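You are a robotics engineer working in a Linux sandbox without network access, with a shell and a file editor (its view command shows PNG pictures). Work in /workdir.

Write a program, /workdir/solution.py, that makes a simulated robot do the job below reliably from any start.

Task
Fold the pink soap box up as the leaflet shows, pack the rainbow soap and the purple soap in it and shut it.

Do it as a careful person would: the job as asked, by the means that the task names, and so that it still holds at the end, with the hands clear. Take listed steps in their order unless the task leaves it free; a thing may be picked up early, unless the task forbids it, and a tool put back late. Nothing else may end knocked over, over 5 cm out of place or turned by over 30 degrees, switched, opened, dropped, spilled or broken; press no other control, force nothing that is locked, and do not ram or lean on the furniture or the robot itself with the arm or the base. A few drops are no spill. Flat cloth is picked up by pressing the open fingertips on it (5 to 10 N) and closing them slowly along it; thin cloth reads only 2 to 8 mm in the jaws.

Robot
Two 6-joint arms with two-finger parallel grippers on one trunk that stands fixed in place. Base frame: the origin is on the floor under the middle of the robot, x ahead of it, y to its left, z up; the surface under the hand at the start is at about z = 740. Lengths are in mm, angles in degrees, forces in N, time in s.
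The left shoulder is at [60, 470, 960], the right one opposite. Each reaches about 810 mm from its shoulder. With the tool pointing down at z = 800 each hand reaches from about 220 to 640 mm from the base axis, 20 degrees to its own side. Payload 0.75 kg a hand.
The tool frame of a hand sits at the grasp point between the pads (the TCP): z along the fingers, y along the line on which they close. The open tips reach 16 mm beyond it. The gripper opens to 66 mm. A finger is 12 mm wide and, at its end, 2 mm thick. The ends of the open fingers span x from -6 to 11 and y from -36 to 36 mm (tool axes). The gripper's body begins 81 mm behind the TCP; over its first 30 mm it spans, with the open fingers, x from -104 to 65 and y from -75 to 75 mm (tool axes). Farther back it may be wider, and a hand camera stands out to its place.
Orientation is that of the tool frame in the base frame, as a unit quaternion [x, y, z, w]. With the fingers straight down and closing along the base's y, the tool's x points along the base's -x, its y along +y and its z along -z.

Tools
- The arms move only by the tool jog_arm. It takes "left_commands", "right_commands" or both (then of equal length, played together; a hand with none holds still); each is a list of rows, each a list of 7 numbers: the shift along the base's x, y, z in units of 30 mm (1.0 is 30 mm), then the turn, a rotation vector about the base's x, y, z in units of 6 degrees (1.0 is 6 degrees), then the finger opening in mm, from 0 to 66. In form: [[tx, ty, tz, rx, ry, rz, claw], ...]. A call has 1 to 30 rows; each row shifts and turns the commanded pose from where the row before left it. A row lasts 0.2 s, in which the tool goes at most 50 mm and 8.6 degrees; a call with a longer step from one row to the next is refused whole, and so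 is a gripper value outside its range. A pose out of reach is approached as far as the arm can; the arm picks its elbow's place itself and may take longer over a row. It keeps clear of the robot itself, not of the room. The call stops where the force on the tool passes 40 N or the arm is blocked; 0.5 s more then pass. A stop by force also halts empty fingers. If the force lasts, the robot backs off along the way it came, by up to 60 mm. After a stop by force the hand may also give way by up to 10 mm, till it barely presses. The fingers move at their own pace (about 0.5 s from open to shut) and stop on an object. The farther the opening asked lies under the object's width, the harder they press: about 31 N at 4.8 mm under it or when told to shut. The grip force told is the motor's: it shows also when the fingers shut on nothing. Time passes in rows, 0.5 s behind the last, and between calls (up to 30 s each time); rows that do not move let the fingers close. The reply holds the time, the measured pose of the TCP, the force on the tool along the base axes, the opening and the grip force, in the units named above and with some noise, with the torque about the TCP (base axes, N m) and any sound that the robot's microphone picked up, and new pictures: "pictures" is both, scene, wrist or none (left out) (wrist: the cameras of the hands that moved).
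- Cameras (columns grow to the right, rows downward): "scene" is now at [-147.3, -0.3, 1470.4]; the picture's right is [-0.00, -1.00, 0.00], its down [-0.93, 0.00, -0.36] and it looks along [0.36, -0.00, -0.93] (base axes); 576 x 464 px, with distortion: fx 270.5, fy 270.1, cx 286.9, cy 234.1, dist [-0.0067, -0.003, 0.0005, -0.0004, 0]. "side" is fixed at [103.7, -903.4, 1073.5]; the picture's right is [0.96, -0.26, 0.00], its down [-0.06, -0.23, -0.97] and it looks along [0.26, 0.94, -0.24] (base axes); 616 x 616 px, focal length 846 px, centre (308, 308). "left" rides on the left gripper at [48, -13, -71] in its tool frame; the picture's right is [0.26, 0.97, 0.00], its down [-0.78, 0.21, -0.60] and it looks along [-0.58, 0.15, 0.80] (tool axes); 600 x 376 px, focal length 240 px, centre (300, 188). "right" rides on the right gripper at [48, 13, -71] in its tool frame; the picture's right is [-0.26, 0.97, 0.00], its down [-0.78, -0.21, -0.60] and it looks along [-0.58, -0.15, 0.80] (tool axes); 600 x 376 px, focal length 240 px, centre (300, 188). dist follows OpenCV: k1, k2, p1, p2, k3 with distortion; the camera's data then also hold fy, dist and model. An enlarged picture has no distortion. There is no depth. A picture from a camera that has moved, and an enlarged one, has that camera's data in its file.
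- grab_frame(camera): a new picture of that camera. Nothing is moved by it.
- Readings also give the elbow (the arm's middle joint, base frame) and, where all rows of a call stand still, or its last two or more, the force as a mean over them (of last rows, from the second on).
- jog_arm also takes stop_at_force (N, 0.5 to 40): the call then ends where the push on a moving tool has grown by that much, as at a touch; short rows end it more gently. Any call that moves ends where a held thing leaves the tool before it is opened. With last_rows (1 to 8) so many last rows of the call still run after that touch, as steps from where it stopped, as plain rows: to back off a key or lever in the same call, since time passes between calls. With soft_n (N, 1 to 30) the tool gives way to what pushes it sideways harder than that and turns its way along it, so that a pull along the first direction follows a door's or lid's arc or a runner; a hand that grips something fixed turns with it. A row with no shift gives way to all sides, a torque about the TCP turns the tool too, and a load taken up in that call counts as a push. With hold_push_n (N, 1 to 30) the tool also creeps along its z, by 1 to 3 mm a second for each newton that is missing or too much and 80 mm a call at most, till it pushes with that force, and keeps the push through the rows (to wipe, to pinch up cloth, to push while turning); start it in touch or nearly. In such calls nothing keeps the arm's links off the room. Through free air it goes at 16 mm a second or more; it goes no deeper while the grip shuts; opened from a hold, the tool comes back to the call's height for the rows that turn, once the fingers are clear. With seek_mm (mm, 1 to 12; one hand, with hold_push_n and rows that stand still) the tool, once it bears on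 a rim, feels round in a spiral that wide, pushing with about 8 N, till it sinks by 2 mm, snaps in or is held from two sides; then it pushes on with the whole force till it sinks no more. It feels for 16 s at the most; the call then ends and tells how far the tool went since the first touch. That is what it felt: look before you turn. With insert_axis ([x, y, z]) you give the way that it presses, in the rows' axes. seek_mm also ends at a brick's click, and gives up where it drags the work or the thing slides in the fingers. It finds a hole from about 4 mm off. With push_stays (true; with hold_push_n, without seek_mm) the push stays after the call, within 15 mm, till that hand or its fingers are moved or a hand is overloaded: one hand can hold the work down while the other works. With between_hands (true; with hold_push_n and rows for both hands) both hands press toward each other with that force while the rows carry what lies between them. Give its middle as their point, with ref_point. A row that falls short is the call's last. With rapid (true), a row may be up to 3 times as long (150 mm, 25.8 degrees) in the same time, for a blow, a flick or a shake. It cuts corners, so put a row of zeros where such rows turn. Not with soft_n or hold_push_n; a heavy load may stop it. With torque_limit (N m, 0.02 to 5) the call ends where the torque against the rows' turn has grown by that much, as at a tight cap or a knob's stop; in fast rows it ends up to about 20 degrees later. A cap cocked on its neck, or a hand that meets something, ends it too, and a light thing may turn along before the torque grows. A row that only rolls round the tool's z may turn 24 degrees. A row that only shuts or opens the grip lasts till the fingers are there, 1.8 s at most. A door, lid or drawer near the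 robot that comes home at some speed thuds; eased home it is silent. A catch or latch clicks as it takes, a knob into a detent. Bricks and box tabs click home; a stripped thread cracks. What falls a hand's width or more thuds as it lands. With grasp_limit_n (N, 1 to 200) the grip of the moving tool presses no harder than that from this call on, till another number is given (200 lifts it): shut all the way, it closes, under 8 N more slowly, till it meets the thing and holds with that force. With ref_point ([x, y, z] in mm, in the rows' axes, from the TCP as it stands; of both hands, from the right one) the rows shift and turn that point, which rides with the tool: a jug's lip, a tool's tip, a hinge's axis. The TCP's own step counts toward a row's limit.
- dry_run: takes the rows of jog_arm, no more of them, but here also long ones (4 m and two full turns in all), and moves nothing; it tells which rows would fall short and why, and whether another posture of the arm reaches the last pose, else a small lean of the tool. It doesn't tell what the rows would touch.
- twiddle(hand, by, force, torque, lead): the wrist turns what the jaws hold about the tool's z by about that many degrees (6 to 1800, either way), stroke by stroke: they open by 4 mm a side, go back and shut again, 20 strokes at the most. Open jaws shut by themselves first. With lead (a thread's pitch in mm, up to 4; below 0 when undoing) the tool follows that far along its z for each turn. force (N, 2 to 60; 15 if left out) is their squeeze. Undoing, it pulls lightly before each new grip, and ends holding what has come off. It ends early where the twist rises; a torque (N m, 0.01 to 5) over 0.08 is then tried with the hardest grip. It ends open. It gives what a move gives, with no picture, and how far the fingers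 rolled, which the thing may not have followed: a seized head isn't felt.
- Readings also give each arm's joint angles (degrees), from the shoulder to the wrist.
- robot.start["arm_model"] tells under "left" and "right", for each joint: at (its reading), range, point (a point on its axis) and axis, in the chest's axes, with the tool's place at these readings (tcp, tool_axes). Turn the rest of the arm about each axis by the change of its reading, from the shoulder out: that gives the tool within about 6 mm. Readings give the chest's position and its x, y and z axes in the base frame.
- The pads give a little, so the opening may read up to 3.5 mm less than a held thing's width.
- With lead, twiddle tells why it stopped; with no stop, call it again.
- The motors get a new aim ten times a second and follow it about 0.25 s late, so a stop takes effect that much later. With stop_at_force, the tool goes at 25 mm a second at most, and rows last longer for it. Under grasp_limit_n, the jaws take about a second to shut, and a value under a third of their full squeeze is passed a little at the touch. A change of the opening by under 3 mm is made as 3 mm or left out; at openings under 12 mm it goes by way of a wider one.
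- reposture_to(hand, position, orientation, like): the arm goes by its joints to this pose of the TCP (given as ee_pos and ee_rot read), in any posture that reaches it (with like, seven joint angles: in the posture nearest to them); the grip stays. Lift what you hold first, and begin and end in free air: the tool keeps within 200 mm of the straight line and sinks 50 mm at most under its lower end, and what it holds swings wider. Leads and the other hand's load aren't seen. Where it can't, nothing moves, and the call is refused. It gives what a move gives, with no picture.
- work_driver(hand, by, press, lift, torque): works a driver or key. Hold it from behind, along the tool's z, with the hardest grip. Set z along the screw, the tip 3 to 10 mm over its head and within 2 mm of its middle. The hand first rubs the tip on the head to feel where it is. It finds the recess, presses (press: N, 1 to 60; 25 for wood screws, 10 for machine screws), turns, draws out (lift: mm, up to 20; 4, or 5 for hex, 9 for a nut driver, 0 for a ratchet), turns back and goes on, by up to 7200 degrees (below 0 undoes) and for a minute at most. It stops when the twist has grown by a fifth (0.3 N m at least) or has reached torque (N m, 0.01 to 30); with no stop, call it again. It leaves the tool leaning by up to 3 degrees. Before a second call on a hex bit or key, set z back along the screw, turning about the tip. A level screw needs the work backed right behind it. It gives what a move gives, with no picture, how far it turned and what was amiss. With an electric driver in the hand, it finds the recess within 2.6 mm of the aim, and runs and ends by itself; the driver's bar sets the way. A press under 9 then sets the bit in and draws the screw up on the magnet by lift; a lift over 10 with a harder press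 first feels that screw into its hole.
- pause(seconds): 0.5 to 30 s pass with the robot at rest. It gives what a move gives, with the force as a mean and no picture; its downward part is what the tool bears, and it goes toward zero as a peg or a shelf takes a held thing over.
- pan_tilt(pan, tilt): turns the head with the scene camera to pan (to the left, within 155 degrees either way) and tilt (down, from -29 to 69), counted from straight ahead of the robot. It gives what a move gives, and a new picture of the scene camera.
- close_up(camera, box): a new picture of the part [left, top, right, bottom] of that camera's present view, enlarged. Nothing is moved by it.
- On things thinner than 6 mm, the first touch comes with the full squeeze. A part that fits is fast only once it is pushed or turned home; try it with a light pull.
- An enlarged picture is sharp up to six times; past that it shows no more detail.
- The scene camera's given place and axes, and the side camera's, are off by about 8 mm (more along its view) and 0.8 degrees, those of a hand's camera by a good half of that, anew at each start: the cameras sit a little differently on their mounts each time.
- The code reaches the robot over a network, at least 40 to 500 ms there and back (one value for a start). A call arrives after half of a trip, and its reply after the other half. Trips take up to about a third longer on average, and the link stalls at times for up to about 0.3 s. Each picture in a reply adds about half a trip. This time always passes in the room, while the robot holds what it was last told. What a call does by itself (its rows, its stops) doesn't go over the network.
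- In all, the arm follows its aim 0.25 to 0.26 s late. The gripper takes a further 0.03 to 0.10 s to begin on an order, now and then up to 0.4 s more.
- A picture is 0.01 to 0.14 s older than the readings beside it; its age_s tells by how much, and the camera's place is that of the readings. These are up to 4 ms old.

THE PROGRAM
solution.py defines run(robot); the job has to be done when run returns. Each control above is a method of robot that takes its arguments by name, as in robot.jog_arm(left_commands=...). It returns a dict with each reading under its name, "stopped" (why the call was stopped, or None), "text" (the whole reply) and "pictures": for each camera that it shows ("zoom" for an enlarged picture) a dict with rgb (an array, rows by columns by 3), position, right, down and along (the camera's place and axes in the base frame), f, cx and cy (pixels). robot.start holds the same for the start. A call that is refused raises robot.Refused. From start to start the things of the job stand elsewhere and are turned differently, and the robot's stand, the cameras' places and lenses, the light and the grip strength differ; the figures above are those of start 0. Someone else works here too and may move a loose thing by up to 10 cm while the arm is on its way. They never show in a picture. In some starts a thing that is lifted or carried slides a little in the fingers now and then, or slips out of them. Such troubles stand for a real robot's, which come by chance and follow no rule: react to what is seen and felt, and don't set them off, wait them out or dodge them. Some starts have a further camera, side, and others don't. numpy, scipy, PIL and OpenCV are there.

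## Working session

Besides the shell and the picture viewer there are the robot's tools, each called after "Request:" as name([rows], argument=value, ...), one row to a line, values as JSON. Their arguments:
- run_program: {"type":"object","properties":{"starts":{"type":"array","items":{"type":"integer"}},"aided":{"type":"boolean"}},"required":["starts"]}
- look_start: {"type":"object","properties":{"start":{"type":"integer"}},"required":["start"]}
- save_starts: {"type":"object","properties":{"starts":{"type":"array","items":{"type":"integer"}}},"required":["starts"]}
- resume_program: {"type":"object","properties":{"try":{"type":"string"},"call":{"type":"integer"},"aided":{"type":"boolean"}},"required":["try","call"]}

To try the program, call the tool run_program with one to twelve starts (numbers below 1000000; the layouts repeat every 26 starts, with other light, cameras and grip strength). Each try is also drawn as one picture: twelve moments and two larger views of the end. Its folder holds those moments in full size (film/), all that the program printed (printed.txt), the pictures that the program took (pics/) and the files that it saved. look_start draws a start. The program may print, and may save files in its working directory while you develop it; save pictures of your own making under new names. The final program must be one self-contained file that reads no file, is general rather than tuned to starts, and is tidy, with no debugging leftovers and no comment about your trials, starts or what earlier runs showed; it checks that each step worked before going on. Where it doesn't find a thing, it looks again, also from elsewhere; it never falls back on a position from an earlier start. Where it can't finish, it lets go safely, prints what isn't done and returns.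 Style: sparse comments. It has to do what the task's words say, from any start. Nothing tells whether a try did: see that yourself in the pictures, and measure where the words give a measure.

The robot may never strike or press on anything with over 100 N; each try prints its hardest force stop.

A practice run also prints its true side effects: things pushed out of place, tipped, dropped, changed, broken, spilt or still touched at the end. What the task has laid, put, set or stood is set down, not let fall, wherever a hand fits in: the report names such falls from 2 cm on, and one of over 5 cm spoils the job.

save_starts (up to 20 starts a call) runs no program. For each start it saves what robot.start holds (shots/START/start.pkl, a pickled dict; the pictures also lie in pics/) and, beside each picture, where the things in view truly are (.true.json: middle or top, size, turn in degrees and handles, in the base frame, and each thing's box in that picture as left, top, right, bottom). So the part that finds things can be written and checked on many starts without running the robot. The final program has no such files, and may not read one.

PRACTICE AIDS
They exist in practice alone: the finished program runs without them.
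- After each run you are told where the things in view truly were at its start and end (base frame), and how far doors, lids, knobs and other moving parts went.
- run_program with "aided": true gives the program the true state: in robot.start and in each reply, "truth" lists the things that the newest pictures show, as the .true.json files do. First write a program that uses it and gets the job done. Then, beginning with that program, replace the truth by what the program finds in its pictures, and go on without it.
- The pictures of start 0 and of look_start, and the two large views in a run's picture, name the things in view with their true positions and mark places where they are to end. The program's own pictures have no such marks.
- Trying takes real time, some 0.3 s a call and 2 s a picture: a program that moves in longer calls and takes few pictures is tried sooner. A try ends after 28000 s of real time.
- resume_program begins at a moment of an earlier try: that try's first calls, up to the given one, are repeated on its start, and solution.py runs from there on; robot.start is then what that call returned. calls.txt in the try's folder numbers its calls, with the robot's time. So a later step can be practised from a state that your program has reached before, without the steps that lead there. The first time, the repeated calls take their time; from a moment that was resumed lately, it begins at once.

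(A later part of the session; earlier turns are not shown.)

Request:
run_program(starts=[10,3,25,6,13,16,18,0], aided=true)

```text
start 10: the program ran to its end; ended at 878 s after 414 calls; force stops 1, the hardest at 40 N; side effects: none; picture: runs/073_start10/film.png
truly, at the start (base frame, mm): pink soap box middle [328.0, 167.0, 741.0], turned -147.0 degrees; rainbow soap middle [294.0, -324.0, 758.0], turned -20.0 degrees; pink soap box inside top [329.0, 166.0, 743.0], turned -147.0 degrees; purple soap middle [334.0, -236.0, 758.0], turned -27.0 degrees; pink soap box left side middle [416.0, 224.0, 741.0], turned to 0.0 degrees (shut 90.0, open 0.0); pink soap box back wall middle [366.0, 109.0, 741.0], turned to -0.0 degrees (shut 90.0, open 0.0); pink soap box left back ear middle [453.0, 166.0, 741.0], turned to 0.0 degrees (shut 90.0, open 0.0); pink soap box front wall middle [290.0, 226.0, 741.0], turned to -0.0 degrees (shut 90.0, open 0.0); pink soap box left front ear middle [377.0, 283.0, 741.0], turned to 0.0 degrees (shut 90.0, open 0.0); pink soap box wall top middle [278.0, 244.0, 741.0], turned to -0.0 degrees (shut 90.0, open 0.0); pink soap box left lid wing middle [481.0, 104.0, 741.0], turned to 0.0 degrees (shut 90.0, open 0.0); pink soap box lid middle [400.0, 55.0, 741.0], turned to -0.0 degrees (shut 90.0, open 0.0); pink soap box inner wall middle [267.0, 262.0, 741.0], turned to -0.0 degrees (shut 90.0, open 0.0); soap board middle [314.0, -280.0, 743.0], turned -24.0 degrees; pink soap box right side middle [240.0, 111.0, 741.0], turned to 0.0 degrees (shut 90.0, open 0.0); pink soap box right back ear middle [277.0, 53.0, 741.0], turned to 0.0 degrees (shut 90.0, open 0.0)
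truly, at the end (base frame, mm): pink soap box middle [501.0, -17.0, 742.0], turned 60.0 degrees; rainbow soap middle [294.0, -324.0, 758.0], turned -20.0 degrees; pink soap box inside top [499.0, -16.0, 743.0], turned 60.0 degrees; purple soap middle [334.0, -236.0, 758.0], turned -27.0 degrees; pink soap box left lid wing middle [342.0, -18.0, 754.0], turned to 98.4 degrees (shut 90.0, open 0.0); pink soap box lid flap middle [332.0, 80.0, 742.0], turned to 0.3 degrees (shut 90.0, open 0.0); pink soap box lid middle [384.0, 50.0, 742.0], turned to -0.1 degrees (shut 90.0, open 0.0); pink soap box back wall middle [440.0, 18.0, 742.0], turned to -0.0 degrees (shut 90.0, open 0.0); pink soap box left back ear middle [425.0, -50.0, 760.0], turned to 85.5 degrees (shut 90.0, open 0.0); pink soap box right lid wing middle [429.0, 133.0, 742.0], turned to 0.4 degrees (shut 90.0, open 0.0); pink soap box right back ear middle [490.0, 66.0, 760.0], turned to 85.2 degrees (shut 90.0, open 0.0); pink soap box left side middle [458.0, -92.0, 760.0], turned to 88.0 degrees (shut 90.0, open 0.0); pink soap box right side middle [544.0, 59.0, 760.0], turned to 88.1 degrees (shut 90.0, open 0.0); pink soap box inner wall middle [540.0, -39.0, 761.0], turned to 96.9 degrees (shut 90.0, open 0.0); pink soap box left front ear middle [511.0, -97.0, 760.0], turned to 89.4 degrees (shut 90.0, open 0.0); pink soap box wall top middle [543.0, -41.0, 778.0], turned to 81.8 degrees (shut 90.0, open 0.0)
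truly, parts that move: pink soap box left side turns from 90 (shut) to 0 (open) degrees: 0 at the start, 0 to 135.5 on the way, 88 at the end; pink soap box back wall turns from 90 (shut) to 0 (open) degrees: -0 at the start, -0.1 to 1.1 on the way, -0 at the end; pink soap box left back ear turns from 90 (shut) to 0 (open) degrees: 0 at the start, -2.5 to 145.3 on the way, 85.5 at the end; pink soap box front wall turns from 90 (shut) to 0 (open) degrees: -0 at the start, -0.1 to 94.5 on the way, 89.2 at the end; pink soap box left front ear turns from 90 (shut) to 0 (open) degrees: 0 at the start, -2.5 to 144.2 on the way, 89.4 at the end; pink soap box wall top turns from 90 (shut) to 0 (open) degrees: -0 at the start, -0 to 111.3 on the way, 81.8 at the end; pink soap box left lid wing turns from 90 (shut) to 0 (open) degrees: 0 at the start, 0 to 169.7 on the way, 98.4 at the end; pink soap box lid turns from 90 (shut) to 0 (open) degrees: -0 at the start, -0.1 to 0.3 on the way, -0.1 at the end
EXC ['measuring', 'left side', 'right side', 'front wall', 'left lid wing']

start 3: the program ran to its end; ended at 792 s after 309 calls; force stops 0; side effects: none; picture: runs/073_start3/film.png
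truly, at the start (base frame, mm): pink soap box middle [391.0, 170.0, 741.0], turned -180.0 degrees; rainbow soap middle [380.0, -108.0, 758.0], turned -169.0 degrees; pink soap box inside top [391.0, 168.0, 743.0], turned -180.0 degrees; purple soap middle [391.0, -204.0, 758.0], turned -176.0 degrees; soap board middle [386.0, -156.0, 743.0], turned -173.0 degrees; pink soap box lid flap middle [391.0, -24.0, 741.0], turned to 0.0 degrees (shut 90.0, open 0.0); pink soap box front wall middle [391.0, 240.0, 741.0], turned to -0.0 degrees (shut 90.0, open 0.0); pink soap box wall top middle [391.0, 261.0, 741.0], turned to -0.0 degrees (shut 90.0, open 0.0); pink soap box inner wall middle [391.0, 282.0, 741.0], turned to -0.0 degrees (shut 90.0, open 0.0); pink soap box right side middle [286.0, 170.0, 741.0], turned to 0.0 degrees (shut 90.0, open 0.0); pink soap box right front ear middle [286.0, 240.0, 741.0], turned to 0.0 degrees (shut 90.0, open 0.0); pink soap box back wall middle [391.0, 100.0, 741.0], turned to -0.0 degrees (shut 90.0, open 0.0); pink soap box right lid wing middle [296.0, 33.0, 741.0], turned to 0.0 degrees (shut 90.0, open 0.0); pink soap box right back ear middle [286.0, 101.0, 741.0], turned to 0.0 degrees (shut 90.0, open 0.0); pink soap box left side middle [495.0, 170.0, 741.0], turned to 0.0 degrees (shut 90.0, open 0.0); pink soap box left front ear middle [495.0, 240.0, 741.0], turned to 0.0 degrees (shut 90.0, open 0.0)
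truly, at the end (base frame, mm): pink soap box middle [477.0, 80.0, 741.0], turned 70.0 degrees; rainbow soap middle [380.0, -108.0, 758.0], turned -169.0 degrees; pink soap box inside top [475.0, 81.0, 743.0], turned 70.0 degrees; purple soap middle [391.0, -204.0, 758.0], turned -176.0 degrees; pink soap box lid flap middle [294.0, 147.0, 744.0], turned to 0.1 degrees (shut 90.0, open 0.0); pink soap box left lid wing middle [316.0, 39.0, 743.0], turned to 0.1 degrees (shut 90.0, open 0.0); pink soap box lid middle [351.0, 127.0, 742.0], turned to 0.6 degrees (shut 90.0, open 0.0); pink soap box back wall middle [411.0, 104.0, 742.0], turned to 0.3 degrees (shut 90.0, open 0.0); pink soap box left back ear middle [406.0, 35.0, 760.0], turned to 83.4 degrees (shut 90.0, open 0.0); pink soap box right lid wing middle [382.0, 216.0, 743.0], turned to 0.1 degrees (shut 90.0, open 0.0); pink soap box right back ear middle [453.0, 160.0, 760.0], turned to 85.2 degrees (shut 90.0, open 0.0); pink soap box left side middle [446.0, -2.0, 760.0], turned to 87.9 degrees (shut 90.0, open 0.0); pink soap box right side middle [507.0, 162.0, 760.0], turned to 87.9 degrees (shut 90.0, open 0.0); pink soap box left front ear middle [500.0, 2.0, 760.0], turned to 89.4 degrees (shut 90.0, open 0.0); pink soap box inner wall middle [519.0, 64.0, 761.0], turned to 98.5 degrees (shut 90.0, open 0.0); pink soap box wall top middle [522.0, 63.0, 778.0], turned to 80.2 degrees (shut 90.0, open 0.0)
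truly, parts that move: pink soap box lid flap turns from 90 (shut) to 0 (open) degrees: 0 at the start, 0 to 0.1 on the way, 0.1 at the end; pink soap box front wall turns from 90 (shut) to 0 (open) degrees: -0 at the start, -0.1 to 93.4 on the way, 89.2 at the end; pink soap box wall top turns from 90 (shut) to 0 (open) degrees: -0 at the start, -0 to 98.4 on the way, 80.2 at the end; pink soap box inner wall turns from 90 (shut) to 0 (open) degrees: -0 at the start, -1 to 109 on the way, 98.5 at the end; pink soap box right side turns from 90 (shut) to 0 (open) degrees: 0 at the start, 0 to 139.8 on the way, 87.9 at the end; pink soap box right front ear turns from 90 (shut) to 0 (open) degrees: 0 at the start, -11.8 to 141 on the way, 89.4 at the end; pink soap box back wall turns from 90 (shut) to 0 (open) degrees: -0 at the start, -1.5 to 0.4 on the way, 0.3 at the end; pink soap box right lid wing turns from 90 (shut) to 0 (open) degrees: 0 at the start, 0 to 0.1 on the way, 0.1 at the end
EXC ['measuring', 'left side', 'right side', 'front wall']

start 25: the program ran to its end; ended at 853 s after 337 calls; force stops 0; side effects: none; picture: runs/073_start25/film.png
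truly, at the start (base frame, mm): pink soap box middle [376.0, 97.0, 741.0], turned -7.0 degrees; rainbow soap middle [499.0, -362.0, 758.0], turned 3.0 degrees; pink soap box inside top [376.0, 98.0, 743.0], turned -7.0 degrees; purple soap middle [500.0, -266.0, 758.0], turned -4.0 degrees; soap board middle [500.0, -314.0, 743.0], turned -1.0 degrees; pink soap box front wall middle [367.0, 27.0, 741.0], turned to -0.0 degrees (shut 90.0, open 0.0); pink soap box wall top middle [365.0, 6.0, 741.0], turned to -0.0 degrees (shut 90.0, open 0.0); pink soap box inner wall middle [362.0, -15.0, 741.0], turned to -0.0 degrees (shut 90.0, open 0.0); pink soap box left front ear middle [264.0, 39.0, 741.0], turned to 0.0 degrees (shut 90.0, open 0.0); pink soap box left side middle [272.0, 109.0, 741.0], turned to 0.0 degrees (shut 90.0, open 0.0); pink soap box right front ear middle [471.0, 14.0, 741.0], turned to 0.0 degrees (shut 90.0, open 0.0); pink soap box back wall middle [384.0, 166.0, 741.0], turned to -0.0 degrees (shut 90.0, open 0.0); pink soap box right side middle [480.0, 84.0, 741.0], turned to 0.0 degrees (shut 90.0, open 0.0); pink soap box left back ear middle [280.0, 177.0, 741.0], turned to 0.0 degrees (shut 90.0, open 0.0); pink soap box right back ear middle [487.0, 152.0, 741.0], turned to 0.0 degrees (shut 90.0, open 0.0); pink soap box lid middle [392.0, 230.0, 741.0], turned to -0.0 degrees (shut 90.0, open 0.0)
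truly, at the end (base frame, mm): pink soap box middle [499.0, -17.0, 741.0], turned 60.0 degrees; rainbow soap middle [499.0, -362.0, 758.0], turned 3.0 degrees; pink soap box inside top [497.0, -16.0, 743.0], turned 60.0 degrees; purple soap middle [500.0, -266.0, 758.0], turned -4.0 degrees; soap board middle [500.0, -314.0, 743.0], turned -1.0 degrees; pink soap box right lid wing middle [428.0, 133.0, 742.0], turned to 0.3 degrees (shut 90.0, open 0.0); pink soap box left side middle [455.0, -93.0, 760.0], turned to 88.2 degrees (shut 90.0, open 0.0); pink soap box left front ear middle [508.0, -98.0, 760.0], turned to 89.4 degrees (shut 90.0, open 0.0)
truly, parts that move: pink soap box front wall turns from 90 (shut) to 0 (open) degrees: -0 at the start, -0.1 to 96.5 on the way, 89.2 at the end; pink soap box wall top turns from 90 (shut) to 0 (open) degrees: -0 at the start, -0 to 107.8 on the way, 80.5 at the end; pink soap box inner wall turns from 90 (shut) to 0 (open) degrees: -0 at the start, -0 to 109.1 on the way, 98.2 at the end; pink soap box left front ear turns from 90 (shut) to 0 (open) degrees: 0 at the start, -7.9 to 146.3 on the way, 89.4 at the end; pink soap box left side turns from 90 (shut) to 0 (open) degrees: 0 at the start, -0.1 to 138 on the way, 88.2 at the end; pink soap box right front ear turns from 90 (shut) to 0 (open) degrees: 0 at the start, -4 to 144.7 on the way, 89.4 at the end; pink soap box back wall turns from 90 (shut) to 0 (open) degrees: -0 at the start, -8.4 to 5.5 on the way, 0.3 at the end; pink soap box right side turns from 90 (shut) to 0 (open) degrees: 0 at the start, 0 to 136.2 on the way, 88 at the end
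EXC ['measuring', 'left side', 'right side', 'front wall', 'left lid wing']

start 6: the program ran to its end; ended at 809 s after 354 calls; force stops 0; side effects: none; picture: runs/073_start6/film.png
truly, at the start (base frame, mm): pink soap box middle [327.0, 244.0, 741.0], turned 8.0 degrees; rainbow soap middle [495.0, -44.0, 758.0], turned 83.0 degrees; pink soap box inside top [327.0, 245.0, 743.0], turned 8.0 degrees; purple soap middle [401.0, -26.0, 758.0], turned 76.0 degrees; soap board middle [448.0, -35.0, 743.0], turned 79.0 degrees; pink soap box back wall middle [318.0, 313.0, 741.0], turned to -0.0 degrees (shut 90.0, open 0.0); pink soap box lid middle [309.0, 377.0, 741.0], turned to -0.0 degrees (shut 90.0, open 0.0); pink soap box right back ear middle [421.0, 326.0, 741.0], turned to 0.0 degrees (shut 90.0, open 0.0); pink soap box right lid wing middle [402.0, 392.0, 741.0], turned to 0.0 degrees (shut 90.0, open 0.0); pink soap box lid flap middle [301.0, 436.0, 741.0], turned to 0.0 degrees (shut 90.0, open 0.0); pink soap box right side middle [431.0, 258.0, 741.0], turned to 0.0 degrees (shut 90.0, open 0.0); pink soap box inner wall middle [342.0, 132.0, 741.0], turned to -0.0 degrees (shut 90.0, open 0.0); pink soap box left back ear middle [214.0, 298.0, 741.0], turned to 0.0 degrees (shut 90.0, open 0.0); pink soap box left lid wing middle [215.0, 366.0, 741.0], turned to 0.0 degrees (shut 90.0, open 0.0); pink soap box wall top middle [339.0, 153.0, 741.0], turned to -0.0 degrees (shut 90.0, open 0.0); pink soap box front wall middle [337.0, 174.0, 741.0], turned to -0.0 degrees (shut 90.0, open 0.0)
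truly, at the end (base frame, mm): pink soap box middle [508.0, 142.0, 742.0], turned 90.0 degrees; rainbow soap middle [500.0, -50.0, 758.0], turned 87.0 degrees; pink soap box inside top [506.0, 142.0, 743.0], turned 90.0 degrees; purple soap middle [406.0, -46.0, 758.0], turned 79.0 degrees; pink soap box lid flap middle [313.0, 142.0, 742.0], turned to 0.5 degrees (shut 90.0, open 0.0); pink soap box left lid wing middle [371.0, 58.0, 754.0], turned to 80.4 degrees (shut 90.0, open 0.0); pink soap box lid middle [374.0, 142.0, 742.0], turned to -0.1 degrees (shut 90.0, open 0.0); pink soap box back wall middle [438.0, 142.0, 742.0], turned to 0.0 degrees (shut 90.0, open 0.0); pink soap box left back ear middle [458.0, 75.0, 760.0], turned to 85.3 degrees (shut 90.0, open 0.0); pink soap box right lid wing middle [372.0, 236.0, 742.0], turned to 0.5 degrees (shut 90.0, open 0.0); pink soap box right back ear middle [457.0, 208.0, 760.0], turned to 83.5 degrees (shut 90.0, open 0.0); pink soap box left side middle [508.0, 54.0, 760.0], turned to 88.0 degrees (shut 90.0, open 0.0); pink soap box right side middle [508.0, 228.0, 760.0], turned to 89.3 degrees (shut 90.0, open 0.0); soap board middle [452.0, -45.0, 743.0], turned 83.0 degrees; pink soap box right front ear middle [556.0, 206.0, 760.0], turned to 89.4 degrees (shut 90.0, open 0.0); pink soap box inner wall middle [553.0, 141.0, 761.0], turned to 98.4 degrees (shut 90.0, open 0.0)
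truly, parts that move: pink soap box back wall turns from 90 (shut) to 0 (open) degrees: -0 at the start, -1.6 to 1.9 on the way, 0 at the end; pink soap box lid turns from 90 (shut) to 0 (open) degrees: -0 at the start, -0.2 to 1.2 on the way, -0.1 at the end; pink soap box right back ear turns from 90 (shut) to 0 (open) degrees: 0 at the start, -7.5 to 142 on the way, 83.5 at the end; pink soap box right lid wing turns from 90 (shut) to 0 (open) degrees: 0 at the start, 0 to 0.5 on the way, 0.5 at the end; pink soap box lid flap turns from 90 (shut) to 0 (open) degrees: 0 at the start, 0 to 0.5 on the way, 0.5 at the end; pink soap box right side turns from 90 (shut) to 0 (open) degrees: 0 at the start, 0 to 137.8 on the way, 89.3 at the end; pink soap box inner wall turns from 90 (shut) to 0 (open) degrees: -0 at the start, -0 to 108.3 on the way, 98.4 at the end; pink soap box left back ear turns from 90 (shut) to 0 (open) degrees: 0 at the start, -4 to 145.1 on the way, 85.3 at the end
EXC ['measuring', 'right side', 'left side', 'front wall', 'left lid wing']

start 13: the program ran to its end; ended at 397 s after 156 calls; force stops 0; side effects: none; picture: runs/073_start13/film.png
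truly, at the start (base frame, mm): pink soap box middle [331.0, 227.0, 741.0], turned -123.0 degrees; rainbow soap middle [367.0, -187.0, 758.0], turned 36.0 degrees; pink soap box inside top [332.0, 226.0, 743.0], turned -123.0 degrees; purple soap middle [317.0, -106.0, 758.0], turned 29.0 degrees; pink soap box back wall middle [389.0, 189.0, 741.0], turned to -0.0 degrees (shut 90.0, open 0.0); pink soap box lid middle [443.0, 153.0, 741.0], turned to -0.0 degrees (shut 90.0, open 0.0); pink soap box front wall middle [272.0, 265.0, 741.0], turned to -0.0 degrees (shut 90.0, open 0.0); pink soap box left side middle [388.0, 314.0, 741.0], turned to 0.0 degrees (shut 90.0, open 0.0); pink soap box left back ear middle [445.0, 276.0, 741.0], turned to 0.0 degrees (shut 90.0, open 0.0); pink soap box right side middle [273.0, 139.0, 741.0], turned to 0.0 degrees (shut 90.0, open 0.0); pink soap box right back ear middle [331.0, 102.0, 741.0], turned to 0.0 degrees (shut 90.0, open 0.0); pink soap box wall top middle [254.0, 277.0, 741.0], turned to -0.0 degrees (shut 90.0, open 0.0); soap board middle [342.0, -147.0, 743.0], turned 32.0 degrees; pink soap box left lid wing middle [497.0, 231.0, 741.0], turned to 0.0 degrees (shut 90.0, open 0.0); pink soap box left front ear middle [329.0, 353.0, 741.0], turned to 0.0 degrees (shut 90.0, open 0.0); pink soap box right lid wing middle [393.0, 73.0, 741.0], turned to 0.0 degrees (shut 90.0, open 0.0)
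truly, at the end (base frame, mm): pink soap box middle [405.0, 33.0, 742.0], turned 59.0 degrees; rainbow soap middle [367.0, -190.0, 758.0], turned 36.0 degrees; pink soap box inside top [403.0, 34.0, 743.0], turned 59.0 degrees; purple soap middle [316.0, -108.0, 758.0], turned 29.0 degrees; pink soap box right lid wing middle [337.0, 185.0, 742.0], turned to 0.1 degrees (shut 90.0, open 0.0); pink soap box right back ear middle [400.0, 158.0, 742.0], turned to 0.4 degrees (shut 90.0, open 0.0); soap board middle [342.0, -149.0, 743.0], turned 32.0 degrees; pink soap box right side middle [459.0, 123.0, 742.0], turned to 0.3 degrees (shut 90.0, open 0.0); pink soap box lid flap middle [238.0, 133.0, 742.0], turned to 0.3 degrees (shut 90.0, open 0.0); pink soap box lid middle [290.0, 102.0, 742.0], turned to -0.0 degrees (shut 90.0, open 0.0)
truly, parts that move: pink soap box back wall turns from 90 (shut) to 0 (open) degrees: -0 at the start, -0.1 to 0.3 on the way, 0.1 at the end; pink soap box lid turns from 90 (shut) to 0 (open) degrees: -0 at the start, -0.1 to 0.1 on the way, -0 at the end; pink soap box front wall turns from 90 (shut) to 0 (open) degrees: -0 at the start, -0 to 0.3 on the way, 0.3 at the end; pink soap box left side turns from 90 (shut) to 0 (open) degrees: 0 at the start, 0 to 136.4 on the way, 70.8 at the end; pink soap box left back ear turns from 90 (shut) to 0 (open) degrees: 0 at the start, -4.5 to 144.4 on the way, 74.1 at the end; pink soap box right side turns from 90 (shut) to 0 (open) degrees: 0 at the start, 0 to 0.3 on the way, 0.3 at the end; pink soap box right back ear turns from 90 (shut) to 0 (open) degrees: 0 at the start, 0 to 0.4 on the way, 0.4 at the end; pink soap box wall top turns from 90 (shut) to 0 (open) degrees: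 -0 at the start, -0 to -0 on the way, -0 at the end
EXC ['measuring', 'left side']

start 16: the program ran to its end; ended at 371 s after 148 calls; force stops 0; side effects: none; picture: runs/073_start16/film.png
truly, at the start (base frame, mm): pink soap box middle [304.0, 155.0, 741.0], turned 6.0 degrees; rainbow soap middle [359.0, -67.0, 758.0], turned -122.0 degrees; pink soap box inside top [304.0, 156.0, 743.0], turned 6.0 degrees; purple soap middle [437.0, -124.0, 758.0], turned -129.0 degrees; pink soap box right back ear middle [400.0, 234.0, 741.0], turned to 0.0 degrees (shut 90.0, open 0.0); pink soap box right side middle [408.0, 166.0, 741.0], turned to 0.0 degrees (shut 90.0, open 0.0); pink soap box back wall middle [297.0, 224.0, 741.0], turned to -0.0 degrees (shut 90.0, open 0.0); pink soap box right lid wing middle [384.0, 300.0, 741.0], turned to 0.0 degrees (shut 90.0, open 0.0); pink soap box lid middle [290.0, 288.0, 741.0], turned to -0.0 degrees (shut 90.0, open 0.0); pink soap box right front ear middle [415.0, 96.0, 741.0], turned to 0.0 degrees (shut 90.0, open 0.0); pink soap box front wall middle [311.0, 85.0, 741.0], turned to -0.0 degrees (shut 90.0, open 0.0); pink soap box lid flap middle [283.0, 348.0, 741.0], turned to 0.0 degrees (shut 90.0, open 0.0); pink soap box wall top middle [314.0, 64.0, 741.0], turned to -0.0 degrees (shut 90.0, open 0.0); pink soap box left back ear middle [193.0, 212.0, 741.0], turned to 0.0 degrees (shut 90.0, open 0.0); pink soap box inner wall middle [316.0, 43.0, 741.0], turned to -0.0 degrees (shut 90.0, open 0.0); pink soap box left side middle [200.0, 144.0, 741.0], turned to 0.0 degrees (shut 90.0, open 0.0)
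truly, at the end (base frame, mm): pink soap box middle [447.0, 36.0, 742.0], turned -115.0 degrees; rainbow soap middle [358.0, -89.0, 758.0], turned -118.0 degrees; pink soap box inside top [449.0, 35.0, 743.0], turned -115.0 degrees; purple soap middle [439.0, -139.0, 758.0], turned -124.0 degrees; pink soap box left front ear middle [428.0, 161.0, 742.0], turned to 0.5 degrees (shut 90.0, open 0.0); soap board middle [398.0, -116.0, 743.0], turned -121.0 degrees; pink soap box left side middle [492.0, 131.0, 742.0], turned to 0.6 degrees (shut 90.0, open 0.0)
truly, parts that move: pink soap box right back ear turns from 90 (shut) to 0 (open) degrees: 0 at the start, -13.2 to 141.2 on the way, 67 at the end; pink soap box right side turns from 90 (shut) to 0 (open) degrees: 0 at the start, 0 to 140.4 on the way, 66.8 at the end; pink soap box back wall turns from 90 (shut) to 0 (open) degrees: -0 at the start, -0.2 to 0.2 on the way, 0 at the end; pink soap box right lid wing turns from 90 (shut) to 0 (open) degrees: 0 at the start, 0 to 0.2 on the way, 0.1 at the end; pink soap box lid turns from 90 (shut) to 0 (open) degrees: -0 at the start, -0.1 to 0.1 on the way, 0.1 at the end; pink soap box right front ear turns from 90 (shut) to 0 (open) degrees: 0 at the start, -13.3 to 144.8 on the way, 73 at the end; pink soap box front wall turns from 90 (shut) to 0 (open) degrees: -0 at the start, -0 to 0.6 on the way, 0.6 at the end; pink soap box lid flap turns from 90 (shut) to 0 (open) degrees: 0 at the start, 0 to 0.1 on the way, 0.1 at the end
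EXC ['measuring', 'right side']

start 18: the program ran to its end; ended at 254 s after 92 calls; force stops 4, the hardest at 49 N; side effects: none; picture: runs/073_start18/film.png
truly, at the start (base frame, mm): pink soap box middle [274.0, 105.0, 741.0], turned -79.0 degrees; rainbow soap middle [396.0, -175.0, 758.0], turned 19.0 degrees; pink soap box inside top [275.0, 105.0, 743.0], turned -79.0 degrees; purple soap middle [371.0, -82.0, 758.0], turned 12.0 degrees; pink soap box back wall middle [342.0, 118.0, 741.0], turned to -0.0 degrees (shut 90.0, open 0.0); pink soap box lid middle [405.0, 131.0, 741.0], turned to -0.0 degrees (shut 90.0, open 0.0); pink soap box left back ear middle [321.0, 220.0, 741.0], turned to 0.0 degrees (shut 90.0, open 0.0); pink soap box right back ear middle [361.0, 16.0, 741.0], turned to 0.0 degrees (shut 90.0, open 0.0); soap board middle [383.0, -129.0, 743.0], turned 15.0 degrees; pink soap box left side middle [253.0, 207.0, 741.0], turned to 0.0 degrees (shut 90.0, open 0.0); pink soap box left lid wing middle [389.0, 224.0, 741.0], turned to 0.0 degrees (shut 90.0, open 0.0); pink soap box right lid wing middle [426.0, 38.0, 741.0], turned to 0.0 degrees (shut 90.0, open 0.0); pink soap box right side middle [294.0, 2.0, 741.0], turned to 0.0 degrees (shut 90.0, open 0.0); pink soap box front wall middle [205.0, 91.0, 741.0], turned to -0.0 degrees (shut 90.0, open 0.0); pink soap box lid flap middle [464.0, 143.0, 741.0], turned to 0.0 degrees (shut 90.0, open 0.0); pink soap box wall top middle [184.0, 87.0, 741.0], turned to -0.0 degrees (shut 90.0, open 0.0)
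truly, at the end (base frame, mm): pink soap box middle [280.0, 102.0, 741.0], turned -79.0 degrees; rainbow soap middle [396.0, -175.0, 758.0], turned 19.0 degrees; pink soap box inside top [282.0, 102.0, 743.0], turned -79.0 degrees; purple soap middle [371.0, -82.0, 758.0], turned 12.0 degrees; pink soap box left side middle [259.0, 205.0, 742.0], turned to 0.2 degrees (shut 90.0, open 0.0); pink soap box right side middle [301.0, -1.0, 742.0], turned to 0.4 degrees (shut 90.0, open 0.0); pink soap box left back ear middle [327.0, 218.0, 742.0], turned to 0.2 degrees (shut 90.0, open 0.0); pink soap box back wall middle [348.0, 116.0, 742.0], turned to 0.1 degrees (shut 90.0, open 0.0); pink soap box right back ear middle [368.0, 13.0, 742.0], turned to 0.1 degrees (shut 90.0, open 0.0); pink soap box left front ear middle [191.0, 190.0, 742.0], turned to 0.0 degrees (shut 90.0, open 0.0); pink soap box right front ear middle [232.0, -14.0, 742.0], turned to 0.0 degrees (shut 90.0, open 0.0); pink soap box front wall middle [211.0, 88.0, 742.0], turned to 0.0 degrees (shut 90.0, open 0.0); pink soap box wall top middle [191.0, 84.0, 742.0], turned to -0.0 degrees (shut 90.0, open 0.0); pink soap box left lid wing middle [395.0, 222.0, 742.0], turned to 0.0 degrees (shut 90.0, open 0.0); pink soap box lid middle [412.0, 128.0, 742.0], turned to -0.1 degrees (shut 90.0, open 0.0); pink soap box inner wall middle [170.0, 80.0, 742.0], turned to -0.0 degrees (shut 90.0, open 0.0)
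truly, parts that move: pink soap box back wall turns from 90 (shut) to 0 (open) degrees: -0 at the start, -0 to 0.2 on the way, 0.1 at the end; pink soap box lid turns from 90 (shut) to 0 (open) degrees: -0 at the start, -0.1 to -0 on the way, -0.1 at the end; pink soap box left back ear turns from 90 (shut) to 0 (open) degrees: 0 at the start, 0 to 0.2 on the way, 0.2 at the end; pink soap box right back ear turns from 90 (shut) to 0 (open) degrees: 0 at the start, 0 to 0.1 on the way, 0.1 at the end; pink soap box left side turns from 90 (shut) to 0 (open) degrees: 0 at the start, 0 to 0.2 on the way, 0.2 at the end; pink soap box left lid wing turns from 90 (shut) to 0 (open) degrees: 0 at the start, 0 to 0 on the way, 0 at the end; pink soap box right lid wing turns from 90 (shut) to 0 (open) degrees: 0 at the start, 0 to 0 on the way, -0 at the end; pink soap box right side turns from 90 (shut) to 0 (open) degrees: 0 at the start, 0 to 0.4 on the way, 0.4 at the end
EXC ['measuring']

start 0: the program ran to its end; ended at 639 s after 283 calls; force stops 2, the hardest at 46 N; side effects: none; picture: runs/073_start0/film.png
truly, at the start (base frame, mm): pink soap box middle [259.0, 41.0, 741.0], turned -102.0 degrees; rainbow soap middle [352.0, -259.0, 758.0], turned -169.0 degrees; pink soap box inside top [260.0, 41.0, 743.0], turned -102.0 degrees; purple soap middle [363.0, -354.0, 758.0], turned -176.0 degrees; pink soap box lid middle [390.0, 12.0, 741.0], turned to -0.0 degrees (shut 90.0, open 0.0); pink soap box back wall middle [327.0, 26.0, 741.0], turned to -0.0 degrees (shut 90.0, open 0.0); pink soap box right lid wing middle [371.0, -80.0, 741.0], turned to 0.0 degrees (shut 90.0, open 0.0); pink soap box lid flap middle [448.0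, -1.0, 741.0], turned to 0.0 degrees (shut 90.0, open 0.0); pink soap box right back ear middle [303.0, -75.0, 741.0], turned to 0.0 degrees (shut 90.0, open 0.0); pink soap box left lid wing middle [412.0, 104.0, 741.0], turned to 0.0 degrees (shut 90.0, open 0.0); pink soap box left back ear middle [348.0, 128.0, 741.0], turned to 0.0 degrees (shut 90.0, open 0.0); pink soap box right side middle [236.0, -61.0, 741.0], turned to 0.0 degrees (shut 90.0, open 0.0); pink soap box left side middle [281.0, 144.0, 741.0], turned to 0.0 degrees (shut 90.0, open 0.0); pink soap box front wall middle [190.0, 56.0, 741.0], turned to -0.0 degrees (shut 90.0, open 0.0); pink soap box left front ear middle [212.0, 158.0, 741.0], turned to 0.0 degrees (shut 90.0, open 0.0); soap board middle [358.0, -307.0, 743.0], turned -173.0 degrees
truly, at the end (base frame, mm): pink soap box middle [387.0, 71.0, 742.0], turned 167.0 degrees; rainbow soap middle [352.0, -259.0, 758.0], turned -169.0 degrees; pink soap box inside top [386.0, 70.0, 743.0], turned 167.0 degrees; purple soap middle [363.0, -354.0, 758.0], turned -176.0 degrees; pink soap box inner wall middle [402.0, 136.0, 796.0], turned to 1.3 degrees (shut 90.0, open 0.0); pink soap box wall top middle [403.0, 140.0, 775.0], turned to 43.8 degrees (shut 90.0, open 0.0); pink soap box front wall middle [401.0, 131.0, 757.0], turned to 56.3 degrees (shut 90.0, open 0.0); pink soap box left front ear middle [465.0, 103.0, 764.0], turned to 86.9 degrees (shut 90.0, open 0.0); pink soap box right front ear middle [331.0, 135.0, 764.0], turned to 87.1 degrees (shut 90.0, open 0.0); pink soap box left side middle [475.0, 50.0, 759.0], turned to 77.5 degrees (shut 90.0, open 0.0); pink soap box right side middle [299.0, 92.0, 759.0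], turned to 77.4 degrees (shut 90.0, open 0.0); pink soap box left back ear middle [444.0, 7.0, 763.0], turned to 85.6 degrees (shut 90.0, open 0.0); pink soap box right back ear middle [307.0, 38.0, 763.0], turned to 83.8 degrees (shut 90.0, open 0.0); pink soap box back wall middle [371.0, 3.0, 742.0], turned to -0.0 degrees (shut 90.0, open 0.0); soap box leaflet middle [665.0, 78.0, 873.0], turned -81.0 degrees; soap board middle [358.0, -307.0, 743.0], turned -173.0 degrees
truly, parts that move: pink soap box lid turns from 90 (shut) to 0 (open) degrees: -0 at the start, -0.2 to 0.8 on the way, 0.7 at the end; pink soap box back wall turns from 90 (shut) to 0 (open) degrees: -0 at the start, -0.4 to 8 on the way, -0 at the end; pink soap box right lid wing turns from 90 (shut) to 0 (open) degrees: 0 at the start, -0.1 to 0.1 on the way, 0.1 at the end; pink soap box lid flap turns from 90 (shut) to 0 (open) degrees: 0 at the start, 0 to 0.3 on the way, 0.2 at the end; pink soap box right back ear turns from 90 (shut) to 0 (open) degrees: 0 at the start, -7 to 142.4 on the way, 83.8 at the end; pink soap box left lid wing turns from 90 (shut) to 0 (open) degrees: 0 at the start, -0.3 to 0 on the way, 0 at the end; pink soap box left back ear turns from 90 (shut) to 0 (open) degrees: 0 at the start, -5 to 145.4 on the way, 85.6 at the end; pink soap box right side turns from 90 (shut) to 0 (open) degrees: 0 at the start, 0 to 137.6 on the way, 77.4 at the end
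EXC ['measuring', 'right side', 'left side']
```

```bash
cd /workdir; for s in 10 3 25 6 13 16 18 0; do echo "--- $s"; grep "TROUBLE\|STOP\|REACH\|LAG\|Error\|^#.* do \|detour" runs/073_start$s/log.txt | cut -c1-150 | awk '{k=$2$3$4$5; c[k]++; if (c[k]<=2) print}'; done
```

```text
--- 10
#40 do left side [ 325.3  169.3 -147.3] 0.37 left [[-90 [38.0 24.0 -120 36.0 0.60]] [-1 [28.0 0.0 -120 36.0 0.60]] [-1 [38.0 24.0 -120 36.0 0.60]]]
#96 do right side [ 380.    40.7 -100.3] 0.44 right [[-90 [-28.0 0.0 0.0 36.0 0.60]] [1 [-18.0 0.0 0.0 36.0 0.60]] [1 [-18.0 0.0 0.0 36.0 0.60]]]
#152 do front wall [401.3  81.2 160.1] 0.01 left [[-90 [0.0 47.0 -60.0 36.0 0.60]] [-90 [0.0 68.0 -60.0 36.0 0.60]]]
#225 STOP stopped in row 5 (left hand): the force on the tool passed its limit at 40 N (the readings True
#226 TROUBLE stopped in row 5 (left hand): the force on the tool passed its limit at 40 N (the readings are from after the stop); the commanded pose i
#230 LAG left [ 5.7 -5.6 10.2]
#231 LAG right [ 3.1  6.5 10.4]
#233 do front wall [402.   77.7 159.3] 0.02 left [[-90 [0.0 47.0 -60.0 36.0 0.60]] [-90 [0.0 68.0 -60.0 36.0 0.60]]]
#236 LAG right [ 1.9 -1.6  8.8]
#267 TROUBLE the front wall jams | 
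#274 do front wall [402.2  77.  158.9] 0.02 left [[-90 [0.0 47.0 -60.0 36.0 0.60]] [-90 [0.0 68.0 -60.0 36.0 0.60]]]
#332 do left lid wing [500.1  20.2 129.7] 0.04 right [[90 [40.0 135 -150 36.0 0.60]]]
#371 do right lid wing [500.1 -15.2  60.2] 0.18 left [[-90 [-40.0 168 -60.0 36.0 0.60]]]
#375 REACH [right hand out of reach, approached as far as the arm can: row 3 (row 3: the arm would meet the robot's body; short by 19.0 mm and 0.0 deg
#375 TROUBLE a pose was out of reach | 
#378 REACH [right hand out of reach, approached as far as the arm can: row 1 (row 1: the arm would meet the robot's body; short by 15.0 mm and 1.0 deg
#381 LAG right [ -0.7  -1.5 -13.8]
#383 do right lid wing [498.8 -15.3  59.8] 0.22 left [[-90 [-40.0 168 -60.0 36.0 0.60]]]
#387 TROUBLE a pose was out of reach | 
#393 LAG right [ -1.4   1.4 -12.6]
#405 LAG right [  1.2  -0.2 -12.3]
--- 3
#53 do left side [ 355.2  179.2 -157.5] 0.72 left [[-90 [38.0 24.0 -120 36.0 0.60]] [-1 [28.0 0.0 -120 36.0 0.60]] [-1 [38.0 24.0 -120 36.0 0.60]]]
#109 do right side [376.3 143.1  39.8] 0.55 left [[-90 [-28.0 0.0 0.0 36.0 0.60]] [-1 [-18.0 0.0 0.0 36.0 0.60]] [-1 [-18.0 0.0 0.0 36.0 0.60]]]
#164 do front wall [399.  160.6 130.1] 0.30 left [[-90 [0.0 40.0 -90.0 36.0 0.60]] [-90 [0.0 68.0 -90.0 36.0 0.60]]]
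#234 STOP stopped in row 3 (left hand): the held thing left the tool; the commanded pose is now the  True
#257 LAG left [ 7.3 -2.   9.1]
#260 LAG right [-0.7  4.9 15.3]
#266 do right lid wing [481.   82.6  69.7] 0.12 left [[-90 [-40.0 168 -30.0 29.0 0.50]]]
#270 REACH [right hand out of reach, approached as far as the arm can: row 14 (row 14: the arm would meet the robot's body; short by 16.0 mm and 0.0 d
#270 TROUBLE a pose was out of reach | 
#273 REACH [right hand out of reach, approached as far as the arm can: row 1 (row 1: the arm would meet the robot's body; short by 19.0 mm and 2.0 deg
#276 LAG right [ -4.4  -5.  -13.9]
#278 do right lid wing [481.9  81.6  69.6] 0.11 left [[-90 [-40.0 168 -30.0 29.0 0.50]]]
#282 TROUBLE a pose was out of reach | 
#288 LAG right [ -5.2  -4.2 -14.1]
#300 LAG right [ -5.6  -2.8 -14.3]
--- 25
#58 do left side [406.1  77.5  51.2] 0.47 right [[90 [28.0 0.0 180 36.0 0.60]] [1 [28.0 0.0 180 36.0 0.60]] [1 [28.0 0.0 180 36.0 0.60]]]
#123 do right side [439.8  38.4  89.6] 0.38 left [[-90 [-18.0 0.0 0.0 36.0 0.60]] [1 [-18.0 0.0 0.0 36.0 0.60]] [1 [-18.0 0.0 0.0 36.0 0.60]]]
#173 do front wall [398.9  76.7 159.3] 0.02 left [[-90 [0.0 47.0 -60.0 36.0 0.60]] [-90 [0.0 68.0 -60.0 36.0 0.60]]]
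#242 STOP stopped in row 3 (left hand): the held thing left the tool; the commanded pose is now the  True
#251 STOP stopped in row 2 (left hand): the held thing left the tool; the commanded pose is now the  True
#266 LAG left [ 8.3 -6.1 12.4]
#268 LAG right [4.6 6.1 9.1]
#274 do left lid wing [480.3 -21.   99.8] 0.04 right [[90 [40.0 135 150 36.0 0.60]]]
#276 LAG right [1.5 0.5 8.9]
#308 do right lid wing [497.1 -21.7  60. ] 0.25 left [[-90 [-40.0 168 -60.0 36.0 0.60]]]
#313 REACH [right hand out of reach, approached as far as the arm can: row 5 (row 5: the arm would meet the robot's body; short by 16.0 mm and 0.0 deg
#313 TROUBLE a pose was out of reach | 
#316 REACH [right hand out of reach, approached as far as the arm can: row 1 (row 1: the arm would meet the robot's body; short by 23.0 mm and 1.0 deg
#319 LAG right [ -5.9  -2.9 -26.5]
#319 TROUBLE the right hand is held up | 
#324 do right lid wing [501.1 -19.1  59.8] 0.17 left [[-90 [-40.0 168 -60.0 36.0 0.60]]]
#328 TROUBLE a pose was out of reach | 
#334 LAG right [ -6.2  -2.4 -25.9]
#334 TROUBLE the right hand is held up | 
--- 6
#69 do right side [319.  187.6  22.9] 0.67 left [[-90 [-38.0 -24.0 30.0 36.0 -0.0]] [-1 [-28.0 0.0 30.0 36.0 -0.0]] [-1 [-28.0 0.0 30.0 36.0 -0.0]]]
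#122 do left side [ 341.3  199.7 -110.2] 1.7 left [[-90 [28.0 0.0 180 36.0 -0.0]] [-1 [18.0 0.0 180 36.0 -0.0]] [1 [18.0 0.0 180 36.0 -0.0]]]
#176 do front wall [360.3 178.5 119.9] 0.64 left [[-90 [0.0 47.0 -60.0 36.0 -0.0]] [-90 [0.0 68.0 -60.0 36.0 -0.0]]]
#242 STOP stopped in row 2 (left hand): the held thing left the tool; the commanded pose is now the  True
#247 STOP stopped in row 4 (left hand): the held thing left the tool; the commanded pose is now the  True
#270 LAG left [ 2.4 -1.5  7.6]
#272 LAG right [ 2.2  9.4 14.9]
#278 do left lid wing [ 322.6  280.1 -159.7] 0.36 left [[-90 [40.0 168 -150 36.0 -0.0]]]
#281 LAG right [-0.1  0.3  9.9]
#312 do right lid wing [500.5 139.9  89.6] 0.61 left [[-90 [-40.0 168 -60.0 36.0 0.60]]]
#317 REACH [right hand out of reach, approached as far as the arm can: row 13 (row 13: the arm would meet the robot's body; short by 22.0 mm and 1.0 d
#317 TROUBLE a pose was out of reach | 
#320 REACH [right hand out of reach, approached as far as the arm can: row 1 (row 1: the arm would meet the robot's body; short by 23.0 mm and 2.0 deg
#323 LAG right [ -1.7  -4.2 -20.9]
#325 do right lid wing [505.7 143.3  90. ] 0.55 left [[-90 [-40.0 168 -60.0 36.0 0.60]]]
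#329 LAG right [-2.3 -0.4 -8.7]
#330 TROUBLE a pose was out of reach | 
#336 LAG right [ -4.5  -5.4 -27.2]
#336 TROUBLE the right hand is held up |  at [541. 120. 106.   2.]
--- 13
#37 LAG right [-3.3 -1.6 -7.5]
#74 do left side [ 300.2  200.2 -149.4] 0.63 left [[-90 [38.0 24.0 -120 36.0 0.60]] [-1 [28.0 0.0 -120 36.0 0.60]] [-1 [38.0 24.0 -120 36.0 0.60]]]
#130 do right side [376.7  81.6  60.1] 0.63 left [[-90 [-38.0 24.0 -30.0 29.0 0.50]] [1 [-18.0 -24.0 -30.0 29.0 0.50]] [-1 [-18.0 -24.0 -30.0 29.0 0.5
#136 REACH [right hand out of reach, approached as far as the arm can: row 7 (row 7: the arm would meet the robot's body; short by 9.0 mm and 1.0 degr
#136 TROUBLE a pose was out of reach |  {LBE:75.5 LS:86.5} at [370.  73.  59.   0.]
#139 REACH [right hand out of reach, approached as far as the arm can: row 5 (row 5: the arm would meet the robot's body; short by 7.0 mm and 0.0 degr
#142 LAG right [ -5.2 -16.8 -24.7]
#142 TROUBLE the right hand is held up |  at [405.  33.  59.   0.]
#148 TROUBLE there is no place within reach for the right side | 
#153 TROUBLE there is no place within reach for the right side | 
--- 16
#28 LAG right [-1.7 -3.  -9.6]
#60 do right side [352.7 175.8  24.9] 0.63 left [[-90 [-38.0 -24.0 30.0 36.0 -0.0]] [-1 [-28.0 0.0 30.0 36.0 -0.0]] [-1 [-28.0 0.0 30.0 36.0 -0.0]]]
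#122 do left side [ 363.1  119.6 -110. ] 0.91 left [[-90 [38.0 -24.0 150 29.0 0.50]] [-1 [18.0 24.0 150 29.0 0.50]] [1 [18.0 24.0 150 29.0 0.50]]]
#128 REACH [right hand out of reach, approached as far as the arm can: row 8 (row 8: the arm would meet the robot's body; short by 11.0 mm and 1.0 deg
#128 TROUBLE a pose was out of reach |  {RFE:73.3 RS:90.5} at [ 367.  112. -108.    0.]
#131 REACH [right hand out of reach, approached as far as the arm can: row 1 (row 1: the arm would meet the robot's body; short by 12.0 mm and 0.0 deg
#134 LAG right [ -7.4 -24.  -55.5]
#134 TROUBLE the right hand is held up |  at [ 447.   36. -115.    0.]
#140 TROUBLE there is no place within reach for the left side | 
#145 TROUBLE there is no place within reach for the left side | 
--- 18
#38 do right side [275.9 105.5 -79.4] 0.85 right [[-90 [-38.0 0.0 -30.0 36.0 0.60]] [1 [-28.0 0.0 -30.0 36.0 0.60]] [1 [-28.0 0.0 -30.0 36.0 0.60]]]
#43 STOP stopped in row 8 (left hand): the force on the tool passed its limit at 47 N (the readings True
#43 TROUBLE stopped in row 8 (left hand): the force on the tool passed its limit at 47 N (the readings are from after the stop); the commanded pose is
#49 LAG right [2.  1.4 9.8]
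#51 do right side [278.4 104.3 -79.2] 0.86 right [[-90 [-38.0 0.0 -30.0 36.0 0.60]] [1 [-28.0 0.0 -30.0 36.0 0.60]] [1 [-28.0 0.0 -30.0 36.0 0.60]]]
#53 LAG right [-1.1  0.6  7.2]
#56 STOP stopped in row 8 (left hand): the force on the tool passed its limit at 49 N (the readings True
#56 TROUBLE stopped in row 8 (left hand): the force on the tool passed its limit at 49 N (the readings are from after the stop); the commanded pose is
#60 LAG left [ 2.5 -1.3  7.4]
#62 LAG right [-1.2  4.2  6.1]
#64 do right side [279.2 103.4 -79.2] 0.86 right [[-90 [-38.0 0.0 -30.0 36.0 0.60]] [1 [-28.0 0.0 -30.0 36.0 0.60]] [1 [-28.0 0.0 -30.0 36.0 0.60]]]
#75 LAG right [-1.3  2.7  6.4]
#77 do right side [279.3 103.5 -79.3] 0.86 right [[-90 [-38.0 0.0 -30.0 36.0 0.60]] [1 [-28.0 0.0 -30.0 36.0 0.60]] [1 [-28.0 0.0 -30.0 36.0 0.60]]]
--- 0
#60 do right side [296.   -9.1 -55.3] 0.30 right [[90 [-38.0 24.0 -60.0 36.0 0.60]] [-1 [-28.0 0.0 -60.0 36.0 0.60]] [1 [-38.0 24.0 -60.0 36.0 0.60]]]
#68 STOP stopped in row 7 (left hand): the force on the tool passed its limit at 46 N (the readings True
#68 TROUBLE stopped in row 7 (left hand): the force on the tool passed its limit at 46 N (the readings are from after the stop); the commanded pose is
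#72 LAG left [ 1.9 -1.9  7.7]
#73 LAG right [ 4.3  0.8 12.1]
#75 do right side [295.9  -9.2 -55.3] 0.30 right [[90 [-38.0 24.0 -60.0 36.0 0.60]] [-1 [-28.0 0.0 -60.0 36.0 0.60]] [1 [-38.0 24.0 -60.0 36.0 0.60]]]
#139 do left side [373.9  20.1  89.4] 0.47 right [[90 [38.0 0.0 180 22.0 0.40]] [1 [28.0 0.0 180 22.0 0.40]] [1 [28.0 0.0 180 22.0 0.40]]]
#194 do front wall [377.5  80.6 169.3] 0.02 left [[-90 [0.0 47.0 -60.0 36.0 0.60]] [-90 [0.0 68.0 -60.0 36.0 0.60]]]
#254 STOP stopped in row 3 (left hand): the force on the tool passed its limit at 42 N (the readings True
#255 TROUBLE stopped in row 3 (left hand): the force on the tool passed its limit at 42 N (the readings are from after the stop); the commanded pose i
#259 LAG left [ 3.5 -5.5  7.2]
#260 LAG right [ 1.3  4.6 14.7]
#262 do front wall [379.6  74.7 166.8] 0.01 left [[-90 [0.0 47.0 -60.0 36.0 0.60]] [-90 [0.0 68.0 -60.0 36.0 0.60]]]
#264 TROUBLE the box isn't where it was expected | 
#270 do front wall [379.7  74.7 166.8] 0.01 left [[-90 [0.0 47.0 -60.0 36.0 0.60]] [-90 [0.0 68.0 -60.0 36.0 0.60]]]
#272 TROUBLE the box isn't where it was expected | 
#278 do front wall [379.6  74.7 166.9] 0.01 left [[-90 [0.0 47.0 -60.0 36.0 0.60]] [-90 [0.0 68.0 -60.0 36.0 0.60]]]
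```

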